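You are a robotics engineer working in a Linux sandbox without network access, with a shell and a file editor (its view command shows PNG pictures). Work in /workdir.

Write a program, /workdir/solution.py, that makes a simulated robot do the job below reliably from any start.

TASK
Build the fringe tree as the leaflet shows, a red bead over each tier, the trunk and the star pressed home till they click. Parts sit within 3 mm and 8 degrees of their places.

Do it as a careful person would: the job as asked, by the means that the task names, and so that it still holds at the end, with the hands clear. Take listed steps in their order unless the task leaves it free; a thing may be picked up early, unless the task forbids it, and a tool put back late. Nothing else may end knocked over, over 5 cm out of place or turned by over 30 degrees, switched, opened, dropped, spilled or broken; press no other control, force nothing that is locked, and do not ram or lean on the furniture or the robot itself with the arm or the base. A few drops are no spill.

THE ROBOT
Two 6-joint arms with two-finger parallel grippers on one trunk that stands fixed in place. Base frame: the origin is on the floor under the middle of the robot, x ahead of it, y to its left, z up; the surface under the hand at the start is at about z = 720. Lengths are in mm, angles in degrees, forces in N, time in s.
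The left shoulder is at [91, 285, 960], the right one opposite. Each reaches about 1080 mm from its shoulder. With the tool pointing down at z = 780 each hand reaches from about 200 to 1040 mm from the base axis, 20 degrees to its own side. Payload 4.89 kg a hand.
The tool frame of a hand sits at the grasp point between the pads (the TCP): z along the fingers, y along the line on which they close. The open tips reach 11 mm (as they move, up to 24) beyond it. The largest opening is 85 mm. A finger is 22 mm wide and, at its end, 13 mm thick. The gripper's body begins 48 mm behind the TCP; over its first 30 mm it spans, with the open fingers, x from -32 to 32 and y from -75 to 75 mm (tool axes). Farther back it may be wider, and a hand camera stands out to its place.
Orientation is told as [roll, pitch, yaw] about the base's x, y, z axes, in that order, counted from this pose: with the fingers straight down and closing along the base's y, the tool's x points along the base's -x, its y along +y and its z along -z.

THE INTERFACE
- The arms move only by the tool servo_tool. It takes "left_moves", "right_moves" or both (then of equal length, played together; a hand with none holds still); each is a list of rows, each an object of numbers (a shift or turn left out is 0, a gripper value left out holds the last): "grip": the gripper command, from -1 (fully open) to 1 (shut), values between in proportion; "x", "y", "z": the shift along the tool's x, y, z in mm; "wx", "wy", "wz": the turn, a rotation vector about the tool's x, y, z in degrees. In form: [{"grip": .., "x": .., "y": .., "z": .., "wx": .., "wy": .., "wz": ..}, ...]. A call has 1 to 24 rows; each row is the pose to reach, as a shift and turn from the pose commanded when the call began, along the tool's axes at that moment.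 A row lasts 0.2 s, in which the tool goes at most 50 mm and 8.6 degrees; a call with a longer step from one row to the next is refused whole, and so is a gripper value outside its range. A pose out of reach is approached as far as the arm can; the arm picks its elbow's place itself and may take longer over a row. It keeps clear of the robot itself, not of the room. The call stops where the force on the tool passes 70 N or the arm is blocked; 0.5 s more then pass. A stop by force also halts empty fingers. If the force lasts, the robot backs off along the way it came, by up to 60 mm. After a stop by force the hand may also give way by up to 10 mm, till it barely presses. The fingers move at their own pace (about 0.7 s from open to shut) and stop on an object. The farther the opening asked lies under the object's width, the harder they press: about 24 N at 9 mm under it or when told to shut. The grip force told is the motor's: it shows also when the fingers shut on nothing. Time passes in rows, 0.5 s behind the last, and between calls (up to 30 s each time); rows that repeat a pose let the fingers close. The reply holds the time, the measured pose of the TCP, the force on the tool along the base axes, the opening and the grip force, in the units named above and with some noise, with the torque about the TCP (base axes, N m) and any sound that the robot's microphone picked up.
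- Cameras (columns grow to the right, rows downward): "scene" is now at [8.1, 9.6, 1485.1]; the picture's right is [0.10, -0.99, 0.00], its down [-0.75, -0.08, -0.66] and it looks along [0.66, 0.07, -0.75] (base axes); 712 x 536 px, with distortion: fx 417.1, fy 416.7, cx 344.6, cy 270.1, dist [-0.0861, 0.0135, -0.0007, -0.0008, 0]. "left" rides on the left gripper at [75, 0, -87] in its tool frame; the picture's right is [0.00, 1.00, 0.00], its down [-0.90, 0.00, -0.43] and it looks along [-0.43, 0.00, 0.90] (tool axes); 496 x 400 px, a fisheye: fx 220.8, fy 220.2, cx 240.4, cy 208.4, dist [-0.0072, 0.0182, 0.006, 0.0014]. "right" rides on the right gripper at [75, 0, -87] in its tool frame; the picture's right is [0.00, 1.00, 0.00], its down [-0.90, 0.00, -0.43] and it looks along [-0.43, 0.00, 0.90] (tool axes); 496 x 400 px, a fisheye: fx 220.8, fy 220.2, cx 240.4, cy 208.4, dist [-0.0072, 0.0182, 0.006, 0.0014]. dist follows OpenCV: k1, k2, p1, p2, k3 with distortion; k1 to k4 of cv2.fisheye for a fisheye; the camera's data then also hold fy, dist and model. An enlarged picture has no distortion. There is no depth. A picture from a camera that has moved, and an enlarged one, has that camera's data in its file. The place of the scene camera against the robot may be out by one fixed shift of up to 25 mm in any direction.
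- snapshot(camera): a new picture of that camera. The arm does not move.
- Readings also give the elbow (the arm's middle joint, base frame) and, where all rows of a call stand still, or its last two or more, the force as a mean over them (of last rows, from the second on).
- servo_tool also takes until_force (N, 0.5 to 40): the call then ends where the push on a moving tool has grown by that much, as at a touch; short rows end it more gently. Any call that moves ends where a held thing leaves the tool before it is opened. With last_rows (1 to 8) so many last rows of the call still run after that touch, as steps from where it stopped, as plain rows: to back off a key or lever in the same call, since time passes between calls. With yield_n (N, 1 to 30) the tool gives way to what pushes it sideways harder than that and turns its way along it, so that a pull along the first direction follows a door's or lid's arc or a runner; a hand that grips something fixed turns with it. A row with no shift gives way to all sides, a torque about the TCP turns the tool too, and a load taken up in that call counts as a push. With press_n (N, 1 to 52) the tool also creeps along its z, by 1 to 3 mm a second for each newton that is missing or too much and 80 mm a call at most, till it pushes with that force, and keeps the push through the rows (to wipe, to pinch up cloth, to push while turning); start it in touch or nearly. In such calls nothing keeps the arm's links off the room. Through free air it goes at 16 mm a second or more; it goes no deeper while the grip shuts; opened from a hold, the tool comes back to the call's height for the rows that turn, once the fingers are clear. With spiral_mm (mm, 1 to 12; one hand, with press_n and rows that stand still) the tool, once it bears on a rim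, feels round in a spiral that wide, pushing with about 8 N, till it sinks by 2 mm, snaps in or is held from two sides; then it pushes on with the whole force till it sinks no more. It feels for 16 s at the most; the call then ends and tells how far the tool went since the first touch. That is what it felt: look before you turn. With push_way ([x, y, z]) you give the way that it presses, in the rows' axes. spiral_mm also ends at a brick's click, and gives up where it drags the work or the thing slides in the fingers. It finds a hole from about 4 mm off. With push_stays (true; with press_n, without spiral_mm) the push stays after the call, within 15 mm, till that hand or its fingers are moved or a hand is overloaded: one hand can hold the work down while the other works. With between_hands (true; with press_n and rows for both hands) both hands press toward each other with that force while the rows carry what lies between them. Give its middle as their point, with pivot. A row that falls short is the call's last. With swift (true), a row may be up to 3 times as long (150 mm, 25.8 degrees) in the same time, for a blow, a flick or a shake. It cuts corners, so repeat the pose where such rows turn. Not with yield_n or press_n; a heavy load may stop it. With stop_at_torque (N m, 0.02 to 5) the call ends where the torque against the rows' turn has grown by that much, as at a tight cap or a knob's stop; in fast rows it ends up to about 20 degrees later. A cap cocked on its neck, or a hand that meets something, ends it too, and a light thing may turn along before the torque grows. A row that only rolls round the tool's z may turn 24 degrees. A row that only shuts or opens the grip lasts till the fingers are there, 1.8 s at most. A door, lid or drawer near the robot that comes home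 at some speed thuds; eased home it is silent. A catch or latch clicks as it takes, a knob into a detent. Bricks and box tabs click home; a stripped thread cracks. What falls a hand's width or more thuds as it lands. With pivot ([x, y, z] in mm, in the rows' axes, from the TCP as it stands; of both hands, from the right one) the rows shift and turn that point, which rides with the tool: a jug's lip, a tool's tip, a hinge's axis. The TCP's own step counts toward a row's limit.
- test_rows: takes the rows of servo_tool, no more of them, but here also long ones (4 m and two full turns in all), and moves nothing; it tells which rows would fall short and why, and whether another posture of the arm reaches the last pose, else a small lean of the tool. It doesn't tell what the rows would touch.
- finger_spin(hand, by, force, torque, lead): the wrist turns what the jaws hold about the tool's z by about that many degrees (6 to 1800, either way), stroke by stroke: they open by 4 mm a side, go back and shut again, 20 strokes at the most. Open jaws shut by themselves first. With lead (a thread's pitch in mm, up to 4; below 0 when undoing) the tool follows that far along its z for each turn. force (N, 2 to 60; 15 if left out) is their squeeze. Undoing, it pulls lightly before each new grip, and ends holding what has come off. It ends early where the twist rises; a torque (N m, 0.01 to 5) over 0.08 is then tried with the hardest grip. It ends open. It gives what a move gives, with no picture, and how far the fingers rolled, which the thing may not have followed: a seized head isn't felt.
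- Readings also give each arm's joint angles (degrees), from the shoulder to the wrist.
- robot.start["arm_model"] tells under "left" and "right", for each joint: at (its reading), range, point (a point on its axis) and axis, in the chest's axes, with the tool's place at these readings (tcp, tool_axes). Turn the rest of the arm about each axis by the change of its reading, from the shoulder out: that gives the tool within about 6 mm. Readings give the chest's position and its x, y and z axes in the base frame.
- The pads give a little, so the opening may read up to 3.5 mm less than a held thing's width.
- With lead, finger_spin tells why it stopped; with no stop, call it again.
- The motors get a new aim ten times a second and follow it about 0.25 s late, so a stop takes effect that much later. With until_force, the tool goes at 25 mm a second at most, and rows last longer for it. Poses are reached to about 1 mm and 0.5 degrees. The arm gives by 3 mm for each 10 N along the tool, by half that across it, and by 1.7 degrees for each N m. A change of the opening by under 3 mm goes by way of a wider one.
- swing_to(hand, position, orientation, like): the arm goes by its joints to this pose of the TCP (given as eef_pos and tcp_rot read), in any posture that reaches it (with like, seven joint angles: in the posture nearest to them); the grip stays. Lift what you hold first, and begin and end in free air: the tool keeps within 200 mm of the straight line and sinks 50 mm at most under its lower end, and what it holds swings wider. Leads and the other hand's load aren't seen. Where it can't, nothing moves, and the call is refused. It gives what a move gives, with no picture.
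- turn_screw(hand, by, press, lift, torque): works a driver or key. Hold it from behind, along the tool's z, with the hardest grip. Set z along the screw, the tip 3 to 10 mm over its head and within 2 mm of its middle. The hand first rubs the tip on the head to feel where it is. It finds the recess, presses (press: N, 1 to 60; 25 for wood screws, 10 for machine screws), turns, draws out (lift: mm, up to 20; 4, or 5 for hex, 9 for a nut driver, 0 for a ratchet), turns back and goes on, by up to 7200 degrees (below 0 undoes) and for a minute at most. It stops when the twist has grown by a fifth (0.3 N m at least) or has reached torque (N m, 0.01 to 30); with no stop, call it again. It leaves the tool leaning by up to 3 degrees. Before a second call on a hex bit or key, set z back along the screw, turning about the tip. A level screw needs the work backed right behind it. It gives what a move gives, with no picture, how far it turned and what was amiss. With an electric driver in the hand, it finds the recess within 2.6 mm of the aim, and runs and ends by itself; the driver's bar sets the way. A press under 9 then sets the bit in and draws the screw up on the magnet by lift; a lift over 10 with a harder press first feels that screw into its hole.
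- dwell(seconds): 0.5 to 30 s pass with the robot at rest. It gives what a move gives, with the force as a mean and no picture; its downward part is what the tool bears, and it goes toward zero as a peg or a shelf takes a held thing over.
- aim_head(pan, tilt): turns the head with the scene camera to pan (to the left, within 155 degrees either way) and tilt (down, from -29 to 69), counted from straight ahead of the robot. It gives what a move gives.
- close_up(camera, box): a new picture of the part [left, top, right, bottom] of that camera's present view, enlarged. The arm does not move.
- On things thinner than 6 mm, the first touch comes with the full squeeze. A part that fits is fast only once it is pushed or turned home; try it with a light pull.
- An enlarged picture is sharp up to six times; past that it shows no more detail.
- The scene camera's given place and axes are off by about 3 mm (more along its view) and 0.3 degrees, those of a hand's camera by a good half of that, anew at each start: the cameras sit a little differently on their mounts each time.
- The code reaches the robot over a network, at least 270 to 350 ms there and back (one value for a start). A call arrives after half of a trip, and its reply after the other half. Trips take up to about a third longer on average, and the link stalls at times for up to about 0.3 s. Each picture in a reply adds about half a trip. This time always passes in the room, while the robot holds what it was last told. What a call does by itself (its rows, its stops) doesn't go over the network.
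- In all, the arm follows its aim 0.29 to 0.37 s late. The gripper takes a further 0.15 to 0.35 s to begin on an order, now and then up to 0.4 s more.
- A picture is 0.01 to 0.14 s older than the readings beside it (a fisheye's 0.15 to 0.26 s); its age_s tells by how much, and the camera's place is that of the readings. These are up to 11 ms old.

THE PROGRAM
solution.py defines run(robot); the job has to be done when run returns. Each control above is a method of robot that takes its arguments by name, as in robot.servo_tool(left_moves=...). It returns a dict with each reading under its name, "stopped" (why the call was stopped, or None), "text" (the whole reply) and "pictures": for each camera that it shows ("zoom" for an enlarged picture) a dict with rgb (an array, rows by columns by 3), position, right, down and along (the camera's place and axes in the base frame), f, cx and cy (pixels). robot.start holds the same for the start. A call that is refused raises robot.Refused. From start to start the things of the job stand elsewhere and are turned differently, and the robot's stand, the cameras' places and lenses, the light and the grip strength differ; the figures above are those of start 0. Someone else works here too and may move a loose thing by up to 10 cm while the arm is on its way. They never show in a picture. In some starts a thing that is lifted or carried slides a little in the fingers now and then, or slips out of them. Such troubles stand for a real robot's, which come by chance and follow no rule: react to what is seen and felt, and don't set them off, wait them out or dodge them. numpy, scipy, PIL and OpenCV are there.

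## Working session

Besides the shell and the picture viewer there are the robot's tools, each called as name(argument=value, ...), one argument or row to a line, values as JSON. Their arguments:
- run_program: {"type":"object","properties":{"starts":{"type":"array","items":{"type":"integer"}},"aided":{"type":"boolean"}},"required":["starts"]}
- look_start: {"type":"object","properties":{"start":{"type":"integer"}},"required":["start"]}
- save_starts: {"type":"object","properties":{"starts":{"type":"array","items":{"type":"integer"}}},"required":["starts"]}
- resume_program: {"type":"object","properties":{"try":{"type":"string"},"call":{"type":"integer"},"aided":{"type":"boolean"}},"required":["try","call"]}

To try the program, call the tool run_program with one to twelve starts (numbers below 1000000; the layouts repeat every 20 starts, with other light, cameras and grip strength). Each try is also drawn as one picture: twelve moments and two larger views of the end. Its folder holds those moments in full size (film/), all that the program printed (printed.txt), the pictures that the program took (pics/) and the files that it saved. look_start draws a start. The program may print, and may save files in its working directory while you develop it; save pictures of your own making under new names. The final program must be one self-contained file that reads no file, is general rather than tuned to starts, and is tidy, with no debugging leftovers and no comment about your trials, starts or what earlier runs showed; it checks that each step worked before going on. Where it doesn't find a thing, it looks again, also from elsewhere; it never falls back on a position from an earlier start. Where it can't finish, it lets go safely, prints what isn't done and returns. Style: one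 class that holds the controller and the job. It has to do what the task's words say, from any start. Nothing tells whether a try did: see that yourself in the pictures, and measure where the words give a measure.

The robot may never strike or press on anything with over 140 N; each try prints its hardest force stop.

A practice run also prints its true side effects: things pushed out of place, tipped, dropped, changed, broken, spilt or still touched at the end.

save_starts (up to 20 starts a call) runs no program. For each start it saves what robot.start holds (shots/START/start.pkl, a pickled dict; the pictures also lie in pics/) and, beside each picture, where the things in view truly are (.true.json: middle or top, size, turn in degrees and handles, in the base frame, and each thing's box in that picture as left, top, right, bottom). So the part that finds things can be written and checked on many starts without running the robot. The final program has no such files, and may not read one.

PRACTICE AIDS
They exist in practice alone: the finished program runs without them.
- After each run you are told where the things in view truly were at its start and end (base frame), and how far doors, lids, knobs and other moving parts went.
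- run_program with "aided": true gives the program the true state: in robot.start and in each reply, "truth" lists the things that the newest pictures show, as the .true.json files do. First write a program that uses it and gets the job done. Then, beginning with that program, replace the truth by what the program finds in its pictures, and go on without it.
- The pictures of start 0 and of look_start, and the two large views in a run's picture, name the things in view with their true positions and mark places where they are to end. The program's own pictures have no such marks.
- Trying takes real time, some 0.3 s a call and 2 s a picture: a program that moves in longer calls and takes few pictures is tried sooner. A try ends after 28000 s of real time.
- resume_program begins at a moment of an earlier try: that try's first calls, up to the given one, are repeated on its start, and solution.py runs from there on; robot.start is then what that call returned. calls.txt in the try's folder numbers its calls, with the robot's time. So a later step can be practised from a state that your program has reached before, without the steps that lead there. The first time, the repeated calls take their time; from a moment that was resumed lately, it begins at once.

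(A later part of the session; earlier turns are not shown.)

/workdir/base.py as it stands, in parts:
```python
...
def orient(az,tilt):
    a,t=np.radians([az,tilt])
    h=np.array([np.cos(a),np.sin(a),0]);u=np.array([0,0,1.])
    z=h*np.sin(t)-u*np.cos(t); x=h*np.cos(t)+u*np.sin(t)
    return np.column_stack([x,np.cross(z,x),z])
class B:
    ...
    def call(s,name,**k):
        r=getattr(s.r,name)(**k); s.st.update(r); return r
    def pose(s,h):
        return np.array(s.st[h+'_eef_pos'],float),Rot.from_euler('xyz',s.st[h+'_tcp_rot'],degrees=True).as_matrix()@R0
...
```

View /tmp/a.png

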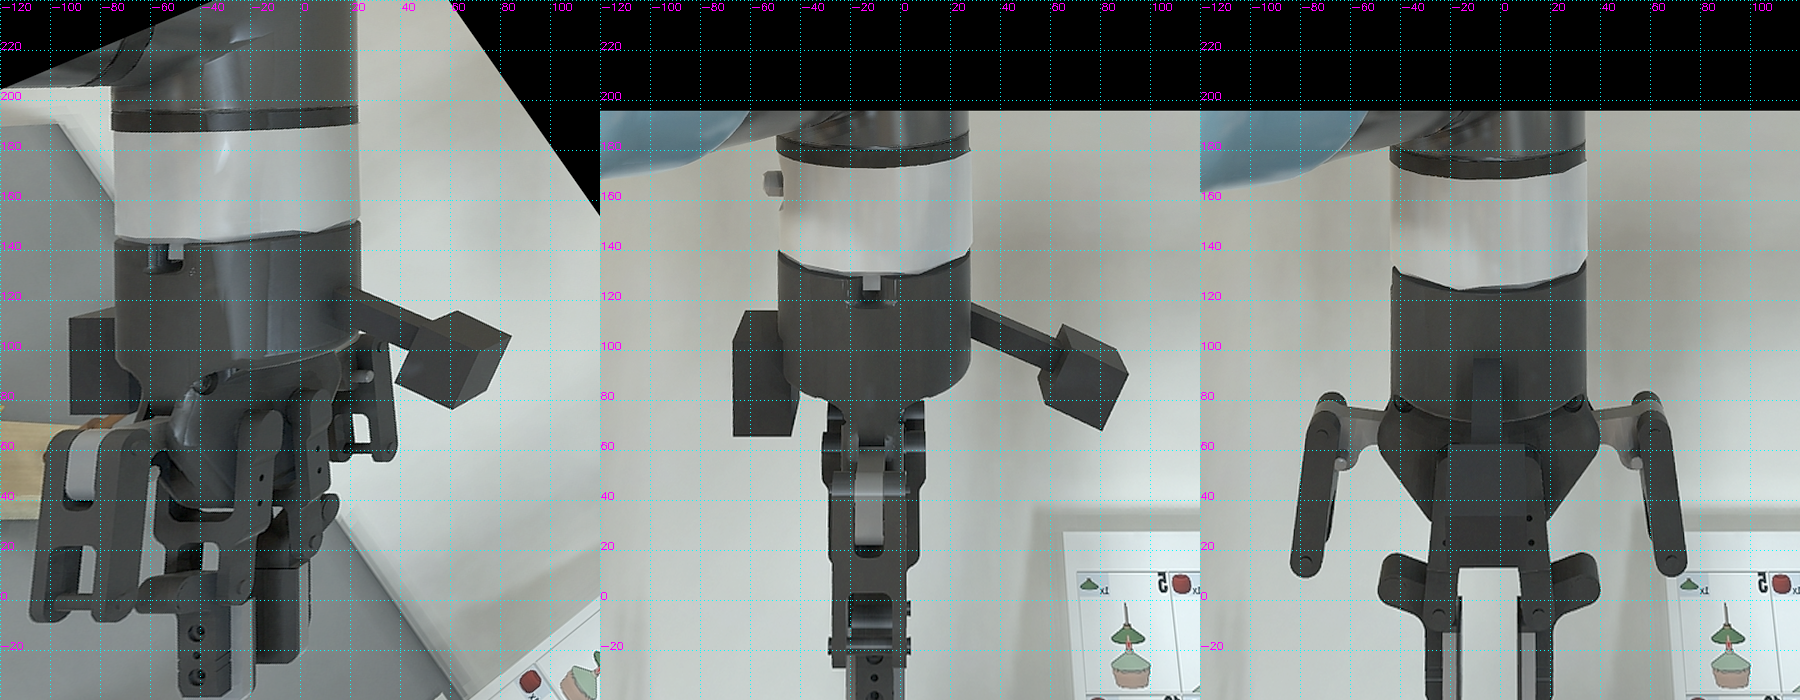

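View /tmp/b.png

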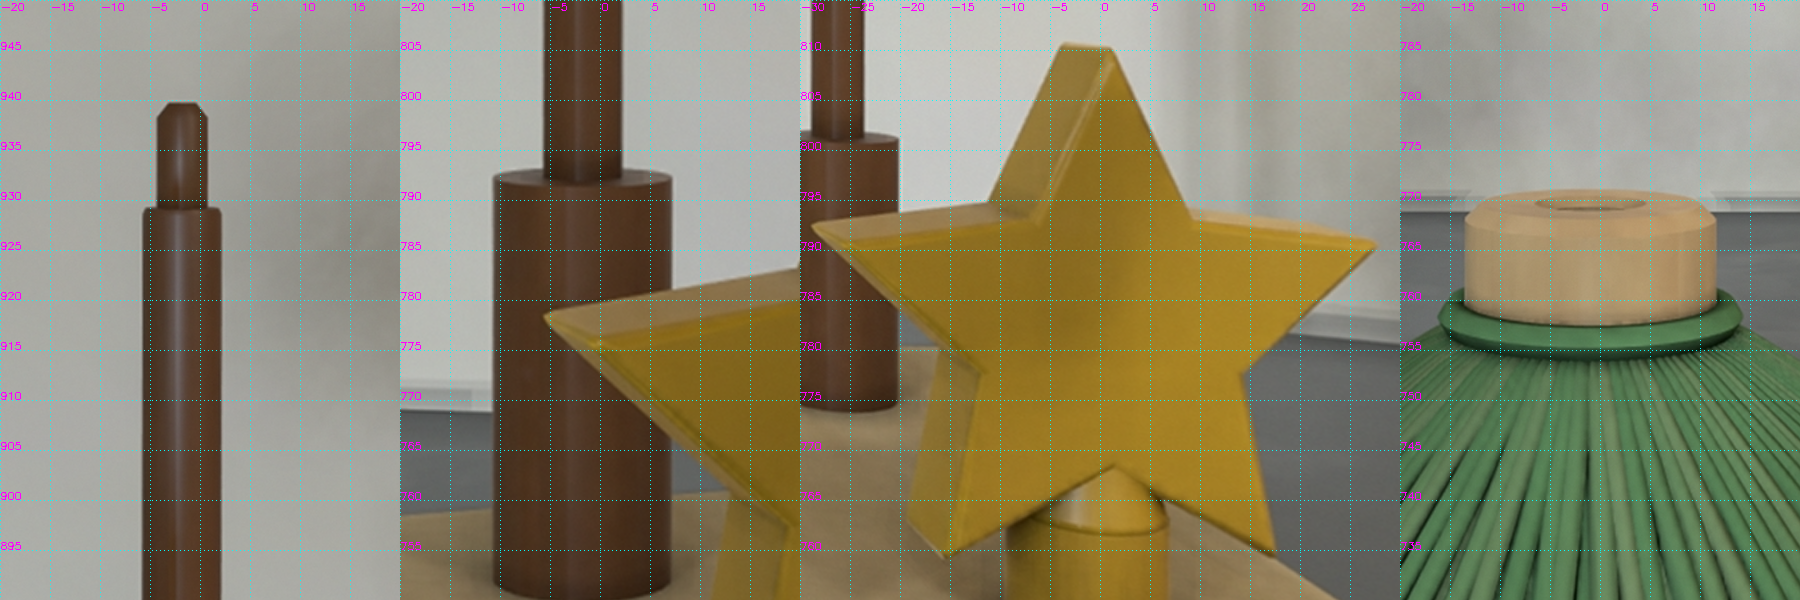

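```bash
cd /workdir; cat >> base.py <<'E'
class C(B):
    def __init__(s,robot):
        B.__init__(s,robot); s.cmd={h:s.pose(h) for h in('left','right')}
    def go(s,h,p=None,R=None,grip=None,step=40,hold=0,quiet=False,**k):
        p0,Q=s.cmd[h]
        p=p0 if p is None else np.array(p,float); R=Q if R is None else R
        d=Q.T@(p-p0); w=Rot.from_matrix(Q.T@R).as_rotvec(degrees=True)
        n=int(max(1,np.ceil(np.linalg.norm(d)/step),np.ceil(np.linalg.norm(w)/8)))
        m=min(n,24); rows=[]
        for i in range(1,m+1):
            v=np.r_[d,w]*i/n
            rows.append(dict(zip(['x','y','z','wx','wy','wz'],map(float,v))))
            if grip is not None: rows[-1]['grip']=grip
        rows+= [rows[-1]]*min(hold,24-m)
        r=s.call('servo_tool',**{h+'_moves':rows},**k)
        s.cmd[h]=(p0+Q@v[:3],Q@Rot.from_rotvec(v[3:],degrees=True).as_matrix())
        if r['stopped']: s.cmd[h]=s.pose(h)
        if m<n and not r['stopped']: return s.go(h,p,R,grip,step,hold,**k)
        p1,Q1=s.pose(h)
        np.set_printoptions(suppress=True)
        extra=[l for l in r['text'].split('\n') if not l.startswith(('left','right','time','chest','head'))]
        if not quiet: print(h[0],r['time'],np.round(p,1),'err',np.round(p1-p,1),np.round(Rot.from_matrix(Q1@R.T).as_rotvec(degrees=True),1),'F',r.get(h+'_mean force',r[h+'_ft_force']),'w',r[h+'_gripper_width'],r[h+'_finger_force'],extra or '')
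        return r
E
cat > exp.py <<'E'
def run(robot):
    b=C(robot)
    b.go('left',[400,700,1100])
    b.go('right',[552,-100,1000],orient(90,0))
    b.go('right',[540,-100,950],orient(80,50),grip=.5)
    p=np.array([540,-100,950.])
    for ax in range(2):
        for d in [0,.5,.5,.5,.5,1,1,-.5,-.5,-.5,-.5,-1,-1]:
            p[ax]+=d; b.go('right',p,hold=1)
    for d in [-10,-10,-30,-50,-50,50,50,-20,-20,-100]:
        p[2]+=d; b.go('right',p,hold=1,step=10)
    b.go('right',hold=10)
    b.go('right',[540,-100,750])
    r=b.go('right',[540,-100,730],step=1,until_force=3); print(r['text']); print(r.keys())
    b.go('right',hold=3)
    p=b.cmd['right'][0].copy()
    for d in [.5,.5,.5,.5,1,1,5]:
        p[2]+=d; b.go('right',p,hold=3)
    b.go('right',[540,-100,800],orient(80,0))
    b.go('right',[540,-100,752])
    r=b.go('right',[540,-100,730],step=1,until_force=3); print(r['text'])
    p=b.cmd['right'][0].copy()
    for d in [0,.5,.5,.5,.5,1,1,5]:
        p[2]+=d; b.go('right',p,hold=3)
E
cat base.py exp.py > solution.py
```

```text
(no output)
```

run_program(
  starts=[0],
  aided=true,
)

```text
start 0: the program ran to its end; ended at 108 s after 61 calls; force stops 0; side effects: none; picture: runs/006_start0/film.png
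truly, at the start (base frame, mm): tree stand middle [543.0, 151.0, 743.0], turned 165.0 degrees; largest fringe tier middle [713.0, 34.0, 744.0], turned 86.0 degrees; spacer bead middle [562.0, 281.0, 727.0], turned -162.0 degrees; large fringe tier middle [723.0, 221.0, 742.0], turned 47.0 degrees; spacer bead middle [437.0, 297.0, 727.0], turned 3.0 degrees; medium fringe tier middle [453.0, -21.0, 740.0], turned -76.0 degrees; spacer bead middle [753.0, 436.0, 727.0], turned -37.0 degrees; small fringe tier middle [635.0, 418.0, 738.0], turned 132.0 degrees; spacer bead middle [524.0, 406.0, 727.0], turned 92.0 degrees; smallest fringe tier middle [401.0, -136.0, 736.0], turned -179.0 degrees; spacer bead middle [513.0, 351.0, 727.0], turned 69.0 degrees; tree trunk middle [826.0, -186.0, 832.0], turned -64.0 degrees; wooden star middle [754.0, -221.0, 779.0], turned -64.0 degrees; blue cord arch middle [665.0, 621.0, 770.0], turned 0.0 degrees; green cord arch middle [665.0, 665.0, 784.0], turned 0.0 degrees; orange cord arch middle [665.0, 709.0, 798.0], turned 0.0 degrees
truly, at the end (base frame, mm): tree stand middle [543.0, 151.0, 743.0], turned 165.0 degrees; largest fringe tier middle [713.0, 34.0, 744.0], turned 86.0 degrees; spacer bead middle [562.0, 281.0, 727.0], turned -162.0 degrees; large fringe tier middle [723.0, 221.0, 742.0], turned 47.0 degrees; spacer bead middle [437.0, 297.0, 727.0], turned 3.0 degrees; medium fringe tier middle [453.0, -21.0, 740.0], turned -76.0 degrees; spacer bead middle [753.0, 436.0, 727.0], turned -37.0 degrees; small fringe tier middle [635.0, 418.0, 738.0], turned 132.0 degrees; spacer bead middle [524.0, 406.0, 727.0], turned 92.0 degrees; smallest fringe tier middle [401.0, -136.0, 736.0], turned -179.0 degrees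; spacer bead middle [513.0, 351.0, 727.0], turned 69.0 degrees; tree trunk middle [826.0, -186.0, 832.0], turned -64.0 degrees; wooden star middle [754.0, -221.0, 779.0], turned -64.0 degrees; trunk holder middle [790.0, -203.0, 740.0], turned -64.0 degrees; orange cord arch middle [665.0, 709.0, 798.0], turned 0.0 degrees; green cord arch middle [665.0, 665.0, 784.0], turned 0.0 degrees
 0.2] [-0.1  0.1 -0. ] F [-0.01, 0.09, 0.25] w 21.1 0.1 
r 83.5 [539.6 -99.6 746.8] err [1.3 0.2 1.3] [-0.1  0.1 -0. ] F [-0.16, 0.1, -0.21] w 21.1 0.0 
r 85.2 [539.6 -99.6 747.8] err [ 1.2 -0.6  0.8] [-0.1  0.1  0.1] F [0.27, 0.07, -0.18] w 21.1 0.1 
r 87.0 [539.6 -99.6 752.8] err [ 0.  -0.5  0. ] [-0.1  0.   0. ] F [-0.06, 0.03, -0.09] w 21.1 0.0 
r 89.4 [ 540. -100.  800.] err [ 0.  -0.1  0.4] [0.1 0.1 0.3] F [-0.6, 0.4, -0.5] w 21.1 0.0 
r 90.8 [ 540. -100.  752.] err [3.3 0.4 1.3] [0.1 0.2 0.3] F [0.4, 0.7, 0.0] w 21.1 0.0 
r 94.0 [ 540. -100.  730.] err [ 0.7 -0.6 14.2] [0.1 0.1 0.3] F [0.5, -1.8, 0.3] w 21.1 0.0 ["stopped in row 12 (right hand): the force on the tool changed by as much as was asked; the commanded pose now lies on the row's line, as far along as the tool got"]
time: 94.0
left_eef_pos: [398.2, 700.2, 1100.0]
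left_tcp_rot: [0.0, 0.0, 0.0]
left_ft_force: [-0.2, -0.2, -0.4]
left_torque: [0.02, 0.0, 0.01]
left_gripper_width: 85.3
left_finger_force: 0.1
left_joint angles: [-57.4, -9.7, 0.0, 105.1, 95.4, 90.0, -57.4]
left_elbow: [26.1, 354.9, 1377.9]
right_eef_pos: [540.7, -100.6, 744.2]
right_tcp_rot: [-0.1, 0.1, -99.7]
right_ft_force: [0.5, -1.8, 0.3]
right_torque: [-0.04, -0.03, 0.02]
right_gripper_width: 21.1
right_finger_force: 0.0
right_joint angles: [20.1, 34.5, 0.0, 111.2, 145.7, 89.9, 119.8]
right_elbow: [283.6, -331.2, 1306.4]
right joints allow a turn about the tool's z of: [50.0, -290.0]
chest position: [0.1, 0.3, 960.1]
chest axes: [[1.0, 0.0, 0.0], [0.0, 1.0, 0.0], [0.0, 0.0, 1.0]]
head pan, tilt: [5.8, 48.7]
stopped in row 12 (right hand): the force on the tool changed by as much as was asked; the commanded pose now lies on the row's line, as far along as the tool got
r 95.8 [ 540.7 -100.6  744.2] err [0. 0. 0.] [0. 0. 0.] F [-0.12, -0.03, 0.17] w 21.1 0.0 
r 97.6 [ 540.7 -100.6  744.7] err [ 1.2 -0.1 -0.7] [0. 0. 0.] F [0.07, 0.19, 0.19] w 21.1 0.0 
r 99.3 [ 540.7 -100.6  745.2] err [ 1.2 -0.1 -1.2] [0. 0. 0.] F [-0.01, -0.05, 0.29] w 21.1 0.1 
r 101.2 [ 540.7 -100.6  745.7] err [ 1.1 -0.2 -0.7] [0. 0. 0.] F [0.02, -0.05, -0.28] w 21.1 0.0 
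r 102.9 [ 540.7 -100.6  746.2] err [-0.2  1.1 -1.1] [0. 0. 0.] F [-0.03, 0.01, -0.06] w 21.1 0.1 
r 104.7 [ 540.7 -100.6  747.2] err [ 0.  -0.8 -0.3] [0. 0. 0.] F [-0.47, -0.14, 0.07] w 21.1 0.0 
r 106.5 [ 540.7 -100.6  748.2] err [ 0.   0.3 -0.4] [0. 0. 0.] F [-0.17, 0.05, 0.06] w 21.1 0.1 
r 108.3 [ 540.7 -100.6  753.2] err [-0.8  0.4 -0.4] [0. 0. 0.] F [-0.13, 0.19, -0.02] w 21.1 0.0
```

```bash
cd /workdir; grep -v '^left\|^chest\|^head' $(ls -d runs/* | tail -1)/printed.txt | cut -c1-330
```

```text
l 2.7 [ 400.  700. 1100.] err [-2.  -0.2 -0.2] [-0.1 -0.1 -0. ] F [-0.2, 0.3, -0.1] w 85.3 0.1 
r 6.2 [ 552. -100. 1000.] err [ 0.4 -0.8  0.4] [ 0.1 -0.1 -0.1] F [-0.1, 0.5, -0.3] w 85.3 0.0 
r 8.6 [ 540. -100.  950.] err [-0.4 -1.   0.9] [-0.  -0.1 -0.2] F [0.3, 0.7, 0.0] w 21.1 0.1 
r 10.0 [ 540. -100.  950.] err [-0.5 -1.1  0.5] [ 0.  -0.  -0.1] F [0.2, -0.14, -0.02] w 21.1 0.0 
r 11.4 [ 540.5 -100.   950. ] err [ 0.  -1.1  0.5] [ 0.   0.1 -0. ] F [-0.6, -0.2, 0.2] w 21.1 0.0 
r 12.8 [ 541. -100.  950.] err [ 0.5 -0.8  0.4] [ 0.   0.1 -0.1] F [0.0, -0.8, 0.0] w 21.1 0.0 
r 14.2 [ 541.5 -100.   950. ] err [ 0.1 -0.8  0.5] [ 0.  -0.  -0.1] F [-0.3, 0.4, 0.5] w 21.1 0.1 
r 15.6 [ 542. -100.  950.] err [0.2 0.1 0.4] [ 0.   0.1 -0. ] F [0.4, -0.1, 0.4] w 21.1 0.2 
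r 16.9 [ 543. -100.  950.] err [0.4 0.4 0.4] [ 0.   0.1 -0.1] F [-0.3, 0.3, 0.1] w 21.1 0.1 
r 18.4 [ 544. -100.  950.] err [0.2 0.4 0.4] [ 0.   0.1 -0.1] F [0.2, -1.3, -0.2] w 21.1 0.0 
r 19.8 [ 543.5 -100.   950. ] err [0.7 0.4 0.4] [ 0.   0.1 -0. ] F [-0.1, 0.8, 0.4] w 21.1 0.0 
r 21.1 [ 543. -100.  950.] err [ 0.3 -0.6  0.3] [ 0.   0.1 -0.1] F [-0.6, 0.4, -0.3] w 21.1 0.1 
r 22.5 [ 542.5 -100.   950. ] err [ 1.  -0.7 -0.5] [ 0.  -0.  -0.1] F [-1.3, -0.5, 0.0] w 21.1 0.0 
r 23.9 [ 542. -100.  950.] err [ 0.6 -0.8  0.3] [ 0.   0.1 -0.1] F [0.2, -0.5, 0.3] w 21.1 0.1 
r 25.3 [ 541. -100.  950.] err [-0.3 -1.   0.3] [ 0.  -0.  -0.1] F [-0.4, -1.0, -0.4] w 21.1 0.1 
r 26.7 [ 540. -100.  950.] err [ 0.7 -1.   0.3] [ 0.   0.1 -0. ] F [0.0, 0.7, 0.3] w 21.1 0.0 
r 28.1 [ 540. -100.  950.] err [ 0.7 -1.   0.3] [ 0.  -0.  -0.1] F [0.1, -0.06, 0.09] w 21.1 0.0 
r 29.5 [540.  -99.5 950. ] err [ 0.7 -0.3  0.4] [ 0.   0.1 -0. ] F [-0.3, -0.2, -0.1] w 21.1 0.0 
r 30.9 [540. -99. 950.] err [-0.7 -0.3  0.2] [ 0.  -0.  -0.1] F [-0.1, -0.3, -0.3] w 21.1 0.0 
r 32.3 [540.  -98.5 950. ] err [-0.7 -0.8  0.2] [ 0.   0.1 -0. ] F [-0.5, -1.5, 0.3] w 21.1 0.1 
r 33.7 [540. -98. 950.] err [-0.6 -0.1  0.2] [ 0.   0.1 -0.1] F [0.0, 0.8, 0.4] w 21.1 0.1 
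r 35.1 [540. -97. 950.] err [0.3 0.1 0.1] [ 0.   0.1 -0.1] F [0.9, 0.4, 0.4] w 21.1 0.0 
r 36.5 [540. -96. 950.] err [-0.8  0.   0.4] [ 0.  -0.  -0.1] F [0.4, 0.0, 0.1] w 21.1 0.0 
r 37.9 [540.  -96.5 950. ] err [ 0.3 -0.2  0.3] [ 0.   0.1 -0.1] F [0.2, -0.2, 0.7] w 21.1 0.0 
r 39.3 [540. -97. 950.] err [0.3 0.3 0.3] [ 0.   0.1 -0.1] F [0.2, 0.7, 0.5] w 21.1 0.2 
r 40.7 [540.  -97.5 950. ] err [1.1 0.7 0.1] [ 0.   0.1 -0.1] F [-0.4, 0.2, -0.2] w 21.1 0.0 
r 42.1 [540. -98. 950.] err [ 1.4  0.3 -0.8] [ 0.   0.1 -0.1] F [0.2, 0.3, 0.1] w 21.1 0.1 
r 43.5 [540. -99. 950.] err [ 0.7  0.5 -0.8] [ 0.   0.1 -0.1] F [0.7, -0.2, 0.0] w 21.1 0.1 
r 44.8 [ 540. -100.  950.] err [ 0.   0.5 -0.7] [ 0.  -0.  -0.1] F [0.3, -0.4, -0.7] w 21.1 0.0 
r 46.2 [ 540. -100.  940.] err [-0.3  0.2  0.1] [ 0.  -0.  -0.1] F [-1.3, -0.3, -0.2] w 21.1 0.0 
r 47.6 [ 540. -100.  930.] err [-0.2  0.4  0.6] [ 0.   0.1 -0.1] F [-0.8, 0.5, 0.2] w 21.1 0.0 
r 49.4 [ 540. -100.  900.] err [-0.8 -0.7 -0.2] [ 0.  -0.  -0.1] F [0.2, 1.4, -0.2] w 21.1 0.1 
r 51.8 [ 540. -100.  850.] err [ 0.1 -0.8 -0.2] [ 0.  -0.  -0.1] F [0.6, -0.1, 0.4] w 21.1 0.1 
r 54.2 [ 540. -100.  800.] err [-0.2 -0.3  0.7] [ 0.   0.1 -0. ] F [-0.1, -0.6, -0.9] w 21.1 0.0 
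r 56.6 [ 540. -100.  850.] err [-0.2  0.8  0. ] [ 0.   0.1 -0.1] F [-0.2, 0.1, 0.4] w 21.1 0.0 
r 59.0 [ 540. -100.  900.] err [ 1.3 -0.5 -0.5] [ 0.  -0.  -0.1] F [0.0, -0.2, 0.4] w 21.1 0.1 
r 60.6 [ 540. -100.  880.] err [ 0.4 -0.4 -0.3] [ 0.   0.1 -0.1] F [0.1, -0.7, -0.7] w 21.1 0.1 
r 62.2 [ 540. -100.  860.] err [ 0.5 -1.7  0. ] [ 0.   0.1 -0.1] F [0.9, -0.6, -0.4] w 21.1 0.0 
r 65.6 [ 540. -100.  760.] err [-0.4  0.1  0. ] [ 0.   0.1 -0.1] F [-0.2, 0.0, 0.6] w 21.1 0.0 
r 68.8 [ 540. -100.  760.] err [-0.4  0.1  0.1] [ 0.   0.1 -0.1] F [-0.05, 0.04, -0.04] w 21.1 0.0 
r 70.0 [ 540. -100.  750.] err [0.7 0.3 1.6] [ 0.  -0.  -0.1] F [0.1, 0.1, 1.0] w 21.1 0.0 
r 72.7 [ 540. -100.  730.] err [-0.4  0.4 13.8] [ 0.1 -0.  -0.1] F [0.3, 0.1, 0.2] w 21.1 0.1 ["stopped in row 9 (right hand): the force on the tool changed by as much as was asked; the commanded pose now lies on the row's line, as far along as the tool got"]
time: 72.7
right_eef_pos: [539.6, -99.6, 743.8]
right_tcp_rot: [0.0, 50.1, -100.1]
right_ft_force: [0.3, 0.1, 0.2]
right_torque: [0.04, -0.04, 0.0]
right_gripper_width: 21.1
right_finger_force: 0.1
right_joint angles: [0.5, 44.0, 0.0, 127.9, 184.2, 41.1, 106.2]
right_elbow: [357.4, -409.9, 1266.8]
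right joints allow a turn about the tool's z of: [70.0, -280.0]
stopped in row 9 (right hand): the force on the tool changed by as much as was asked; the commanded pose now lies on the row's line, as far along as the tool got
dict_keys(['stopped', 'text', 'time', 'left_eef_pos', 'left_tcp_rot', 'left_ft_force', 'left_torque', 'left_gripper_width', 'left_finger_force', 'left_joint angles', 'left_elbow', 'right_eef_pos', 'right_tcp_rot', 'right_ft_force', 'right_torque', 'right_gripper_width', 'right_finger_force', 'right_joint angles', 'right_elbow', 
r 74.4 [539.6 -99.6 743.8] err [0. 0. 0.] [-0.1  0.   0. ] F [0.16, 0.19, -0.02] w 21.1 0.0 
r 76.2 [539.6 -99.6 744.3] err [ 0.   0.  -0.5] [-0.1  0.   0. ] F [-0.06, 0.06, 0.17] w 21.1 0.1 
r 78.0 [539.6 -99.6 744.8] err [0.  0.2 0.1] [-0.1  0.   0. ] F [-0.08, 0.01, 0.09] w 21.1 0.0 
r 79.8 [539.6 -99.6 745.3] err [1.1 0.1 0.7] [-0.1  0.   0. ] F [-0.14, 0.06, -0.29] w 21.1 0.0 
r 81.6 [539.6 -99.6 745.8] err [1.1 0.1 0.2] [-0.1  0.1 -0. ] F [-0.01, 0.09, 0.25] w 21.1 0.1 
r 83.5 [539.6 -99.6 746.8] err [1.3 0.2 1.3] [-0.1  0.1 -0. ] F [-0.16, 0.1, -0.21] w 21.1 0.0 
r 85.2 [539.6 -99.6 747.8] err [ 1.2 -0.6  0.8] [-0.1  0.1  0.1] F [0.27, 0.07, -0.18] w 21.1 0.1 
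r 87.0 [539.6 -99.6 752.8] err [ 0.  -0.5  0. ] [-0.1  0.   0. ] F [-0.06, 0.03, -0.09] w 21.1 0.0 
r 89.4 [ 540. -100.  800.] err [ 0.  -0.1  0.4] [0.1 0.1 0.3] F [-0.6, 0.4, -0.5] w 21.1 0.0 
r 90.8 [ 540. -100.  752.] err [3.3 0.4 1.3] [0.1 0.2 0.3] F [0.4, 0.7, 0.0] w 21.1 0.0 
r 94.0 [ 540. -100.  730.] err [ 0.7 -0.6 14.2] [0.1 0.1 0.3] F [0.5, -1.8, 0.3] w 21.1 0.0 ["stopped in row 12 (right hand): the force on the tool changed by as much as was asked; the commanded pose now lies on the row's line, as far along as the tool got"]
time: 94.0
right_eef_pos: [540.7, -100.6, 744.2]
right_tcp_rot: [-0.1, 0.1, -99.7]
right_ft_force: [0.5, -1.8, 0.3]
right_torque: [-0.04, -0.03, 0.02]
right_gripper_width: 21.1
right_finger_force: 0.0
right_joint angles: [20.1, 34.5, 0.0, 111.2, 145.7, 89.9, 119.8]
right_elbow: [283.6, -331.2, 1306.4]
right joints allow a turn about the tool's z of: [50.0, -290.0]
stopped in row 12 (right hand): the force on the tool changed by as much as was asked; the commanded pose now lies on the row's line, as far along as the tool got
r 95.8 [ 540.7 -100.6  744.2] err [0. 0. 0.] [0. 0. 0.] F [-0.12, -0.03, 0.17] w 21.1 0.0 
r 97.6 [ 540.7 -100.6  744.7] err [ 1.2 -0.1 -0.7] [0. 0. 0.] F [0.07, 0.19, 0.19] w 21.1 0.0 
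r 99.3 [ 540.7 -100.6  745.2] err [ 1.2 -0.1 -1.2] [0. 0. 0.] F [-0.01, -0.05, 0.29] w 21.1 0.1 
r 101.2 [ 540.7 -100.6  745.7] err [ 1.1 -0.2 -0.7] [0. 0. 0.] F [0.02, -0.05, -0.28] w 21.1 0.0 
r 102.9 [ 540.7 -100.6  746.2] err [-0.2  1.1 -1.1] [0. 0. 0.] F [-0.03, 0.01, -0.06] w 21.1 0.1 
r 104.7 [ 540.7 -100.6  747.2] err [ 0.  -0.8 -0.3] [0. 0. 0.] F [-0.47, -0.14, 0.07] w 21.1 0.0 
r 106.5 [ 540.7 -100.6  748.2] err [ 0.   0.3 -0.4] [0. 0. 0.] F [-0.17, 0.05, 0.06] w 21.1 0.1 
r 108.3 [ 540.7 -100.6  753.2] err [-0.8  0.4 -0.4] [0. 0. 0.] F [-0.13, 0.19, -0.02] w 21.1 0.0 
```

```bash
cd /workdir; cat > exp.py <<'E'
import json
def run(robot):
    b=C(robot)
    for h,s in(('left',1),('right',-1)):
        p=b.cmd[h][0]
        b.go(h,[p[0],p[1],1120],quiet=True)
        b.go(h,[380,s*860,1150],orient(180+s*40,0),step=48)
    b.call('aim_head',pan=0,tilt=49)
    r=b.call('snapshot',camera='scene'); json.dump(r['truth'],open('truth.json','w'))
    r=b.call('test_rows',right_moves=[dict(x=-300),dict(x=-900,y=300),dict(wz=170)])
    print({k:v for k,v in r.items()})
E
cat base.py exp.py > solution.py
```

```text
(no output)
```

run_program(
  starts=[0,1,2,3,5,7,9,10,12,16,17,18],
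  aided=true,
)

```text
start 0: the program ran to its end; ended at 14 s after 7 calls; force stops 0; side effects: none; picture: runs/007_start0/film.png
truly, at the start (base frame, mm): tree stand middle [543.0, 151.0, 743.0], turned 165.0 degrees; largest fringe tier middle [713.0, 34.0, 744.0], turned 86.0 degrees; spacer bead middle [562.0, 281.0, 727.0], turned -162.0 degrees; large fringe tier middle [723.0, 221.0, 742.0], turned 47.0 degrees; spacer bead middle [437.0, 297.0, 727.0], turned 3.0 degrees; medium fringe tier middle [453.0, -21.0, 740.0], turned -76.0 degrees; spacer bead middle [753.0, 436.0, 727.0], turned -37.0 degrees; small fringe tier middle [635.0, 418.0, 738.0], turned 132.0 degrees; spacer bead middle [524.0, 406.0, 727.0], turned 92.0 degrees; smallest fringe tier middle [401.0, -136.0, 736.0], turned -179.0 degrees; spacer bead middle [513.0, 351.0, 727.0], turned 69.0 degrees; tree trunk middle [826.0, -186.0, 832.0], turned -64.0 degrees; wooden star middle [754.0, -221.0, 779.0], turned -64.0 degrees; blue cord arch middle [665.0, 621.0, 770.0], turned 0.0 degrees; green cord arch middle [665.0, 665.0, 784.0], turned 0.0 degrees; orange cord arch middle [665.0, 709.0, 798.0], turned 0.0 degrees
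truly, at the end (base frame, mm): tree stand middle [543.0, 151.0, 743.0], turned 165.0 degrees; largest fringe tier middle [713.0, 34.0, 744.0], turned 86.0 degrees; spacer bead middle [562.0, 281.0, 727.0], turned -162.0 degrees; large fringe tier middle [723.0, 221.0, 742.0], turned 47.0 degrees; spacer bead middle [437.0, 297.0, 727.0], turned 3.0 degrees; medium fringe tier middle [453.0, -21.0, 740.0], turned -76.0 degrees; spacer bead middle [753.0, 436.0, 727.0], turned -37.0 degrees; small fringe tier middle [635.0, 418.0, 738.0], turned 132.0 degrees; spacer bead middle [524.0, 406.0, 727.0], turned 92.0 degrees; smallest fringe tier middle [401.0, -136.0, 736.0], turned -179.0 degrees; spacer bead middle [513.0, 351.0, 727.0], turned 69.0 degrees; tree trunk middle [826.0, -186.0, 832.0], turned -64.0 degrees; wooden star middle [754.0, -221.0, 779.0], turned -64.0 degrees
l 5.4 [ 380.  860. 1150.] err [ 0.7 -0.7  1.4] [-0.2 -0.2 -0.2] F [-0.1, -0.3, -0.4] w 85.3 0.0 
r 11.4 [ 380. -860. 1150.] err [ 3.1 -2.6  0.9] [ 0.1 -0.1  0.1] F [0.0, -1.5, 0.3] w 85.3 0.1 
{'stopped': None, 'text': 'right hand would fall short: row 1, 2, 3 (row 1: joint 3 at its end (1 is at the shoulder); short by 36.0 mm and 0.0 degrees; another posture of the arm reaches the last pose)', 'right hand would fall short': 'row 1, 2, 3 (row 1: joint 3 at its end (1 is at the shoulder); short by 36.0 mm and 0.0 degrees; another posture of the arm reaches the last pose)', 'truth': [{'name': 'tree stand', 'centre': [543.0, 151.0, 743.0], 'size': [125.0, 125.0, 46.0], 'yaw': 165.0, 'tilt': 0, 'foot_top_z': [720.0, 766.0]}, {'name': 'largest fringe tier', 'centre': [713.0, 34.0, 744.0], 'size': [134.0, 134.0, 48.0], 'yaw': 86.0, 'tilt': 0, 'foot_top_z': [720.0, 768.0]}, {'name': 'spacer bead',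 'centre': [562.0, 281.0, 727.0], 'size': [21.0, 21.0, 15.0], 'yaw': -162.0, 'tilt': 0, 'foot_top_z': [720.0, 735.0]}, {'name': 'large fringe tier', 'centre': [723.0, 221.0, 742.0], 'size': [116.0, 116.0, 44.0], 'yaw': 47.0, 'tilt': 0, 'foot_top_z': [720.0, 764.0]}, {'name': 'spacer bead', 'centre': [437.0, 297.0, 727.0], 'size': [21.0, 21.0, 15.0], 'yaw': 3.0, 'tilt': 0, 'foot_top_z': [720.0, 735.0]}, {'name': 'medium fringe tier', 'centre': [453.0, -21.0, 740.0], 'size': [98.0, 98.0, 40.0], 'yaw': -76.0, 'tilt': 0, 'foot_top_z': [720.0, 760.0]}, {'name': 'spacer bead', 'centre': [753.0, 436.0, 727.0], 'size': [21.0, 21.0, 15.0], 'yaw': -37.0, 'tilt': 0, 'foot_top_z': [720.0, 735.0]}, {'name': 'small fringe tier', 'centre': [635.0, 418.0, 738.0], 'size': [79.0, 79.0, 36.0], 'yaw': 132.0, 'tilt': 0, 'foot_top_z': [720.0, 756.0]}, {'name': 'spacer bead', 'centre': [524.0, 406.0, 727.0], 'size': [21.0, 21.0, 15.0], 'yaw': 92.0, 'tilt': 0, 'foot_top_z': [720.0, 735.0]}, {'name': 'smallest fringe tier', 'centre': [401.0, -136.0, 736.0], 'size': [61.0, 61.0, 33.0], 'yaw': -179.0, 'tilt': 0, 'foot_top_z': [720.0, 753.0]}, {'name': 'spacer bead', 'centre': [513.0, 351.0, 727.0], 'size': [21.0, 21.0, 15.0], 'yaw': 69.0, 'tilt': 0, 'foot_top_z': [720.0, 735.0]}, {'name': 'tree trunk', 'centre': [826.0, -186.0, 832.0], 'size': [18.0, 18.0, 212.0], 'yaw': -64.0, 'tilt': 0, 'foot_top_z': [726.0, 938.0]}, {'name': 'wooden star', 'centre': [754.0, -221.0, 779.0], 'size': [53.0, 16.0, 59.0], 'yaw': -64.0, 'tilt': 0, 'foot_top_z': [750.0, 809.0]}], 'pictures': {}}

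start 1: the program ran to its end; ended at 14 s after 7 calls; force stops 0; side effects: none; picture: runs/007_start1/film.png
truly, at the start (base frame, mm): tree stand middle [582.0, -63.0, 743.0], turned -172.0 degrees; largest fringe tier middle [865.0, -71.0, 744.0], turned 62.0 degrees; spacer bead middle [522.0, 124.0, 727.0], turned -34.0 degrees; large fringe tier middle [618.0, 139.0, 742.0], turned -172.0 degrees; spacer bead middle [465.0, 69.0, 727.0], turned -37.0 degrees; medium fringe tier middle [336.0, -102.0, 740.0], turned -14.0 degrees; spacer bead middle [500.0, 301.0, 727.0], turned -133.0 degrees; small fringe tier middle [682.0, 301.0, 738.0], turned -172.0 degrees; spacer bead middle [483.0, 200.0, 727.0], turned -14.0 degrees; smallest fringe tier middle [473.0, -219.0, 736.0], turned 21.0 degrees; spacer bead middle [462.0, 135.0, 727.0], turned 65.0 degrees; tree trunk middle [656.0, -308.0, 832.0], turned -97.0 degrees; wooden star middle [576.0, -298.0, 779.0], turned -97.0 degrees; trunk holder middle [616.0, -303.0, 740.0], turned -97.0 degrees; tree leaflet middle [879.0, 260.0, 853.0], turned -90.0 degrees; blue cord arch middle [615.0, 521.0, 770.0], turned 0.0 degrees
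truly, at the end (base frame, mm): tree stand middle [582.0, -63.0, 743.0], turned -172.0 degrees; largest fringe tier middle [865.0, -71.0, 744.0], turned 62.0 degrees; spacer bead middle [522.0, 124.0, 727.0], turned -34.0 degrees; large fringe tier middle [618.0, 139.0, 742.0], turned -172.0 degrees; spacer bead middle [465.0, 69.0, 727.0], turned -37.0 degrees; medium fringe tier middle [336.0, -102.0, 740.0], turned -14.0 degrees; spacer bead middle [500.0, 301.0, 727.0], turned -133.0 degrees; small fringe tier middle [682.0, 301.0, 738.0], turned -172.0 degrees; spacer bead middle [483.0, 200.0, 727.0], turned -14.0 degrees; smallest fringe tier middle [473.0, -219.0, 736.0], turned 21.0 degrees; spacer bead middle [462.0, 135.0, 727.0], turned 65.0 degrees; tree trunk middle [656.0, -308.0, 832.0], turned -97.0 degrees; wooden star middle [576.0, -298.0, 779.0], turned -97.0 degrees
l 6.0 [ 380.  860. 1150.] err [-0.3 -3.7 -0.1] [ 0.1 -0.   0.2] F [-0.1, -0.6, -0.3] w 85.1 0.1 
r 11.6 [ 380. -860. 1150.] err [-2.2 -1.6  1.9] [ 0.1 -0.2 -0.2] F [-0.3, -0.8, 1.0] w 85.1 0.1 
{'stopped': None, 'text': 'right hand would fall short: row 1, 2, 3 (row 1: joint 3 at its end (1 is at the shoulder); short by 35.0 mm and 0.0 degrees; another posture of the arm reaches the last pose)', 'right hand would fall short': 'row 1, 2, 3 (row 1: joint 3 at its end (1 is at the shoulder); short by 35.0 mm and 0.0 degrees; another posture of the arm reaches the last pose)', 'truth': [{'name': 'tree stand', 'centre': [582.0, -63.0, 743.0], 'size': [125.0, 125.0, 46.0], 'yaw': -172.0, 'tilt': 0, 'foot_top_z': [720.0, 766.0]}, {'name': 'largest fringe tier', 'centre': [865.0, -71.0, 744.0], 'size': [134.0, 134.0, 48.0], 'yaw': 62.0, 'tilt': 0, 'foot_top_z': [720.0, 768.0]}, {'name': 'spacer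 bead', 'centre': [522.0, 124.0, 727.0], 'size': [21.0, 21.0, 15.0], 'yaw': -34.0, 'tilt': 0, 'foot_top_z': [720.0, 735.0]}, {'name': 'large fringe tier', 'centre': [618.0, 139.0, 742.0], 'size': [116.0, 116.0, 44.0], 'yaw': -172.0, 'tilt': 0, 'foot_top_z': [720.0, 764.0]}, {'name': 'spacer bead', 'centre': [465.0, 69.0, 727.0], 'size': [21.0, 21.0, 15.0], 'yaw': -37.0, 'tilt': 0, 'foot_top_z': [720.0, 735.0]}, {'name': 'medium fringe tier', 'centre': [336.0, -102.0, 740.0], 'size': [98.0, 98.0, 40.0], 'yaw': -14.0, 'tilt': 0, 'foot_top_z': [720.0, 760.0]}, {'name': 'spacer bead', 'centre': [500.0, 301.0, 727.0], 'size': [21.0, 21.0, 15.0], 'yaw': -133.0, 'tilt': 0, 'foot_top_z': [720.0, 735.0]}, {'name': 'small fringe tier', 'centre': [682.0, 301.0, 738.0], 'size': [79.0, 79.0, 36.0], 'yaw': -172.0, 'tilt': 0, 'foot_top_z': [720.0, 756.0]}, {'name': 'spacer bead', 'centre': [483.0, 200.0, 727.0], 'size': [21.0, 21.0, 15.0], 'yaw': -14.0, 'tilt': 0, 'foot_top_z': [720.0, 735.0]}, {'name': 'smallest fringe tier', 'centre': [473.0, -219.0, 736.0], 'size': [61.0, 61.0, 33.0], 'yaw': 21.0, 'tilt': 0, 'foot_top_z': [720.0, 753.0]}, {'name': 'spacer bead', 'centre': [462.0, 135.0, 727.0], 'size': [21.0, 21.0, 15.0], 'yaw': 65.0, 'tilt': 0, 'foot_top_z': [720.0, 735.0]}, {'name': 'tree trunk', 'centre': [656.0, -308.0, 832.0], 'size': [18.0, 18.0, 212.0], 'yaw': -97.0, 'tilt': 0, 'foot_top_z': [726.0, 938.0]}, {'name': 'wooden star', 'centre': [576.0, -298.0, 779.0], 'size': [53.0, 16.0, 59.0], 'yaw': -97.0, 'tilt': 0, 'foot_top_z': [750.0, 809.0]}], 'pictures': {}}

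start 2: the program ran to its end; ended at 14 s after 7 calls; force stops 0; side effects: none; picture: runs/007_start2/film.png
truly, at the start (base frame, mm): tree stand middle [533.0, 101.0, 743.0], turned 72.0 degrees; largest fringe tier middle [787.0, -120.0, 744.0], turned -97.0 degrees; spacer bead middle [769.0, -16.0, 727.0], turned -29.0 degrees; large fringe tier middle [719.0, 140.0, 742.0], turned 41.0 degrees; spacer bead middle [743.0, 397.0, 727.0], turned 159.0 degrees; medium fringe tier middle [613.0, -143.0, 740.0], turned 132.0 degrees; spacer bead middle [658.0, -40.0, 727.0], turned -145.0 degrees; small fringe tier middle [668.0, 298.0, 738.0], turned -174.0 degrees; spacer bead middle [471.0, 223.0, 727.0], turned 26.0 degrees; smallest fringe tier middle [425.0, -246.0, 736.0], turned -98.0 degrees; spacer bead middle [553.0, 371.0, 727.0], turned 46.0 degrees; tree trunk middle [666.0, -330.0, 832.0], turned -56.0 degrees; wooden star middle [600.0, -376.0, 779.0], turned -56.0 degrees; trunk holder middle [633.0, -353.0, 740.0], turned -56.0 degrees; tree leaflet middle [929.0, 260.0, 853.0], turned -90.0 degrees; blue cord arch middle [665.0, 521.0, 770.0], turned 0.0 degrees
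truly, at the end (base frame, mm): tree stand middle [533.0, 101.0, 743.0], turned 72.0 degrees; largest fringe tier middle [787.0, -120.0, 744.0], turned -97.0 degrees; spacer bead middle [769.0, -16.0, 727.0], turned -29.0 degrees; large fringe tier middle [719.0, 140.0, 742.0], turned 41.0 degrees; spacer bead middle [743.0, 397.0, 727.0], turned 159.0 degrees; medium fringe tier middle [613.0, -143.0, 740.0], turned 132.0 degrees; spacer bead middle [658.0, -40.0, 727.0], turned -145.0 degrees; small fringe tier middle [668.0, 298.0, 738.0], turned -174.0 degrees; spacer bead middle [471.0, 223.0, 727.0], turned 26.0 degrees; smallest fringe tier middle [425.0, -246.0, 736.0], turned -98.0 degrees; spacer bead middle [553.0, 371.0, 727.0], turned 46.0 degrees; tree trunk middle [666.0, -330.0, 832.0], turned -56.0 degrees; wooden star middle [600.0, -376.0, 779.0], turned -56.0 degrees
l 5.4 [ 380.  860. 1150.] err [-1.8 -0.7 -2.1] [-0.1  0.1  0.1] F [-0.4, -0.2, 0.7] w 85.2 0.0 
r 10.9 [ 380. -860. 1150.] err [ 0.2 -0.2 -1.2] [-0.1 -0.2  0.1] F [-0.5, -0.7, -0.2] w 85.1 0.0 
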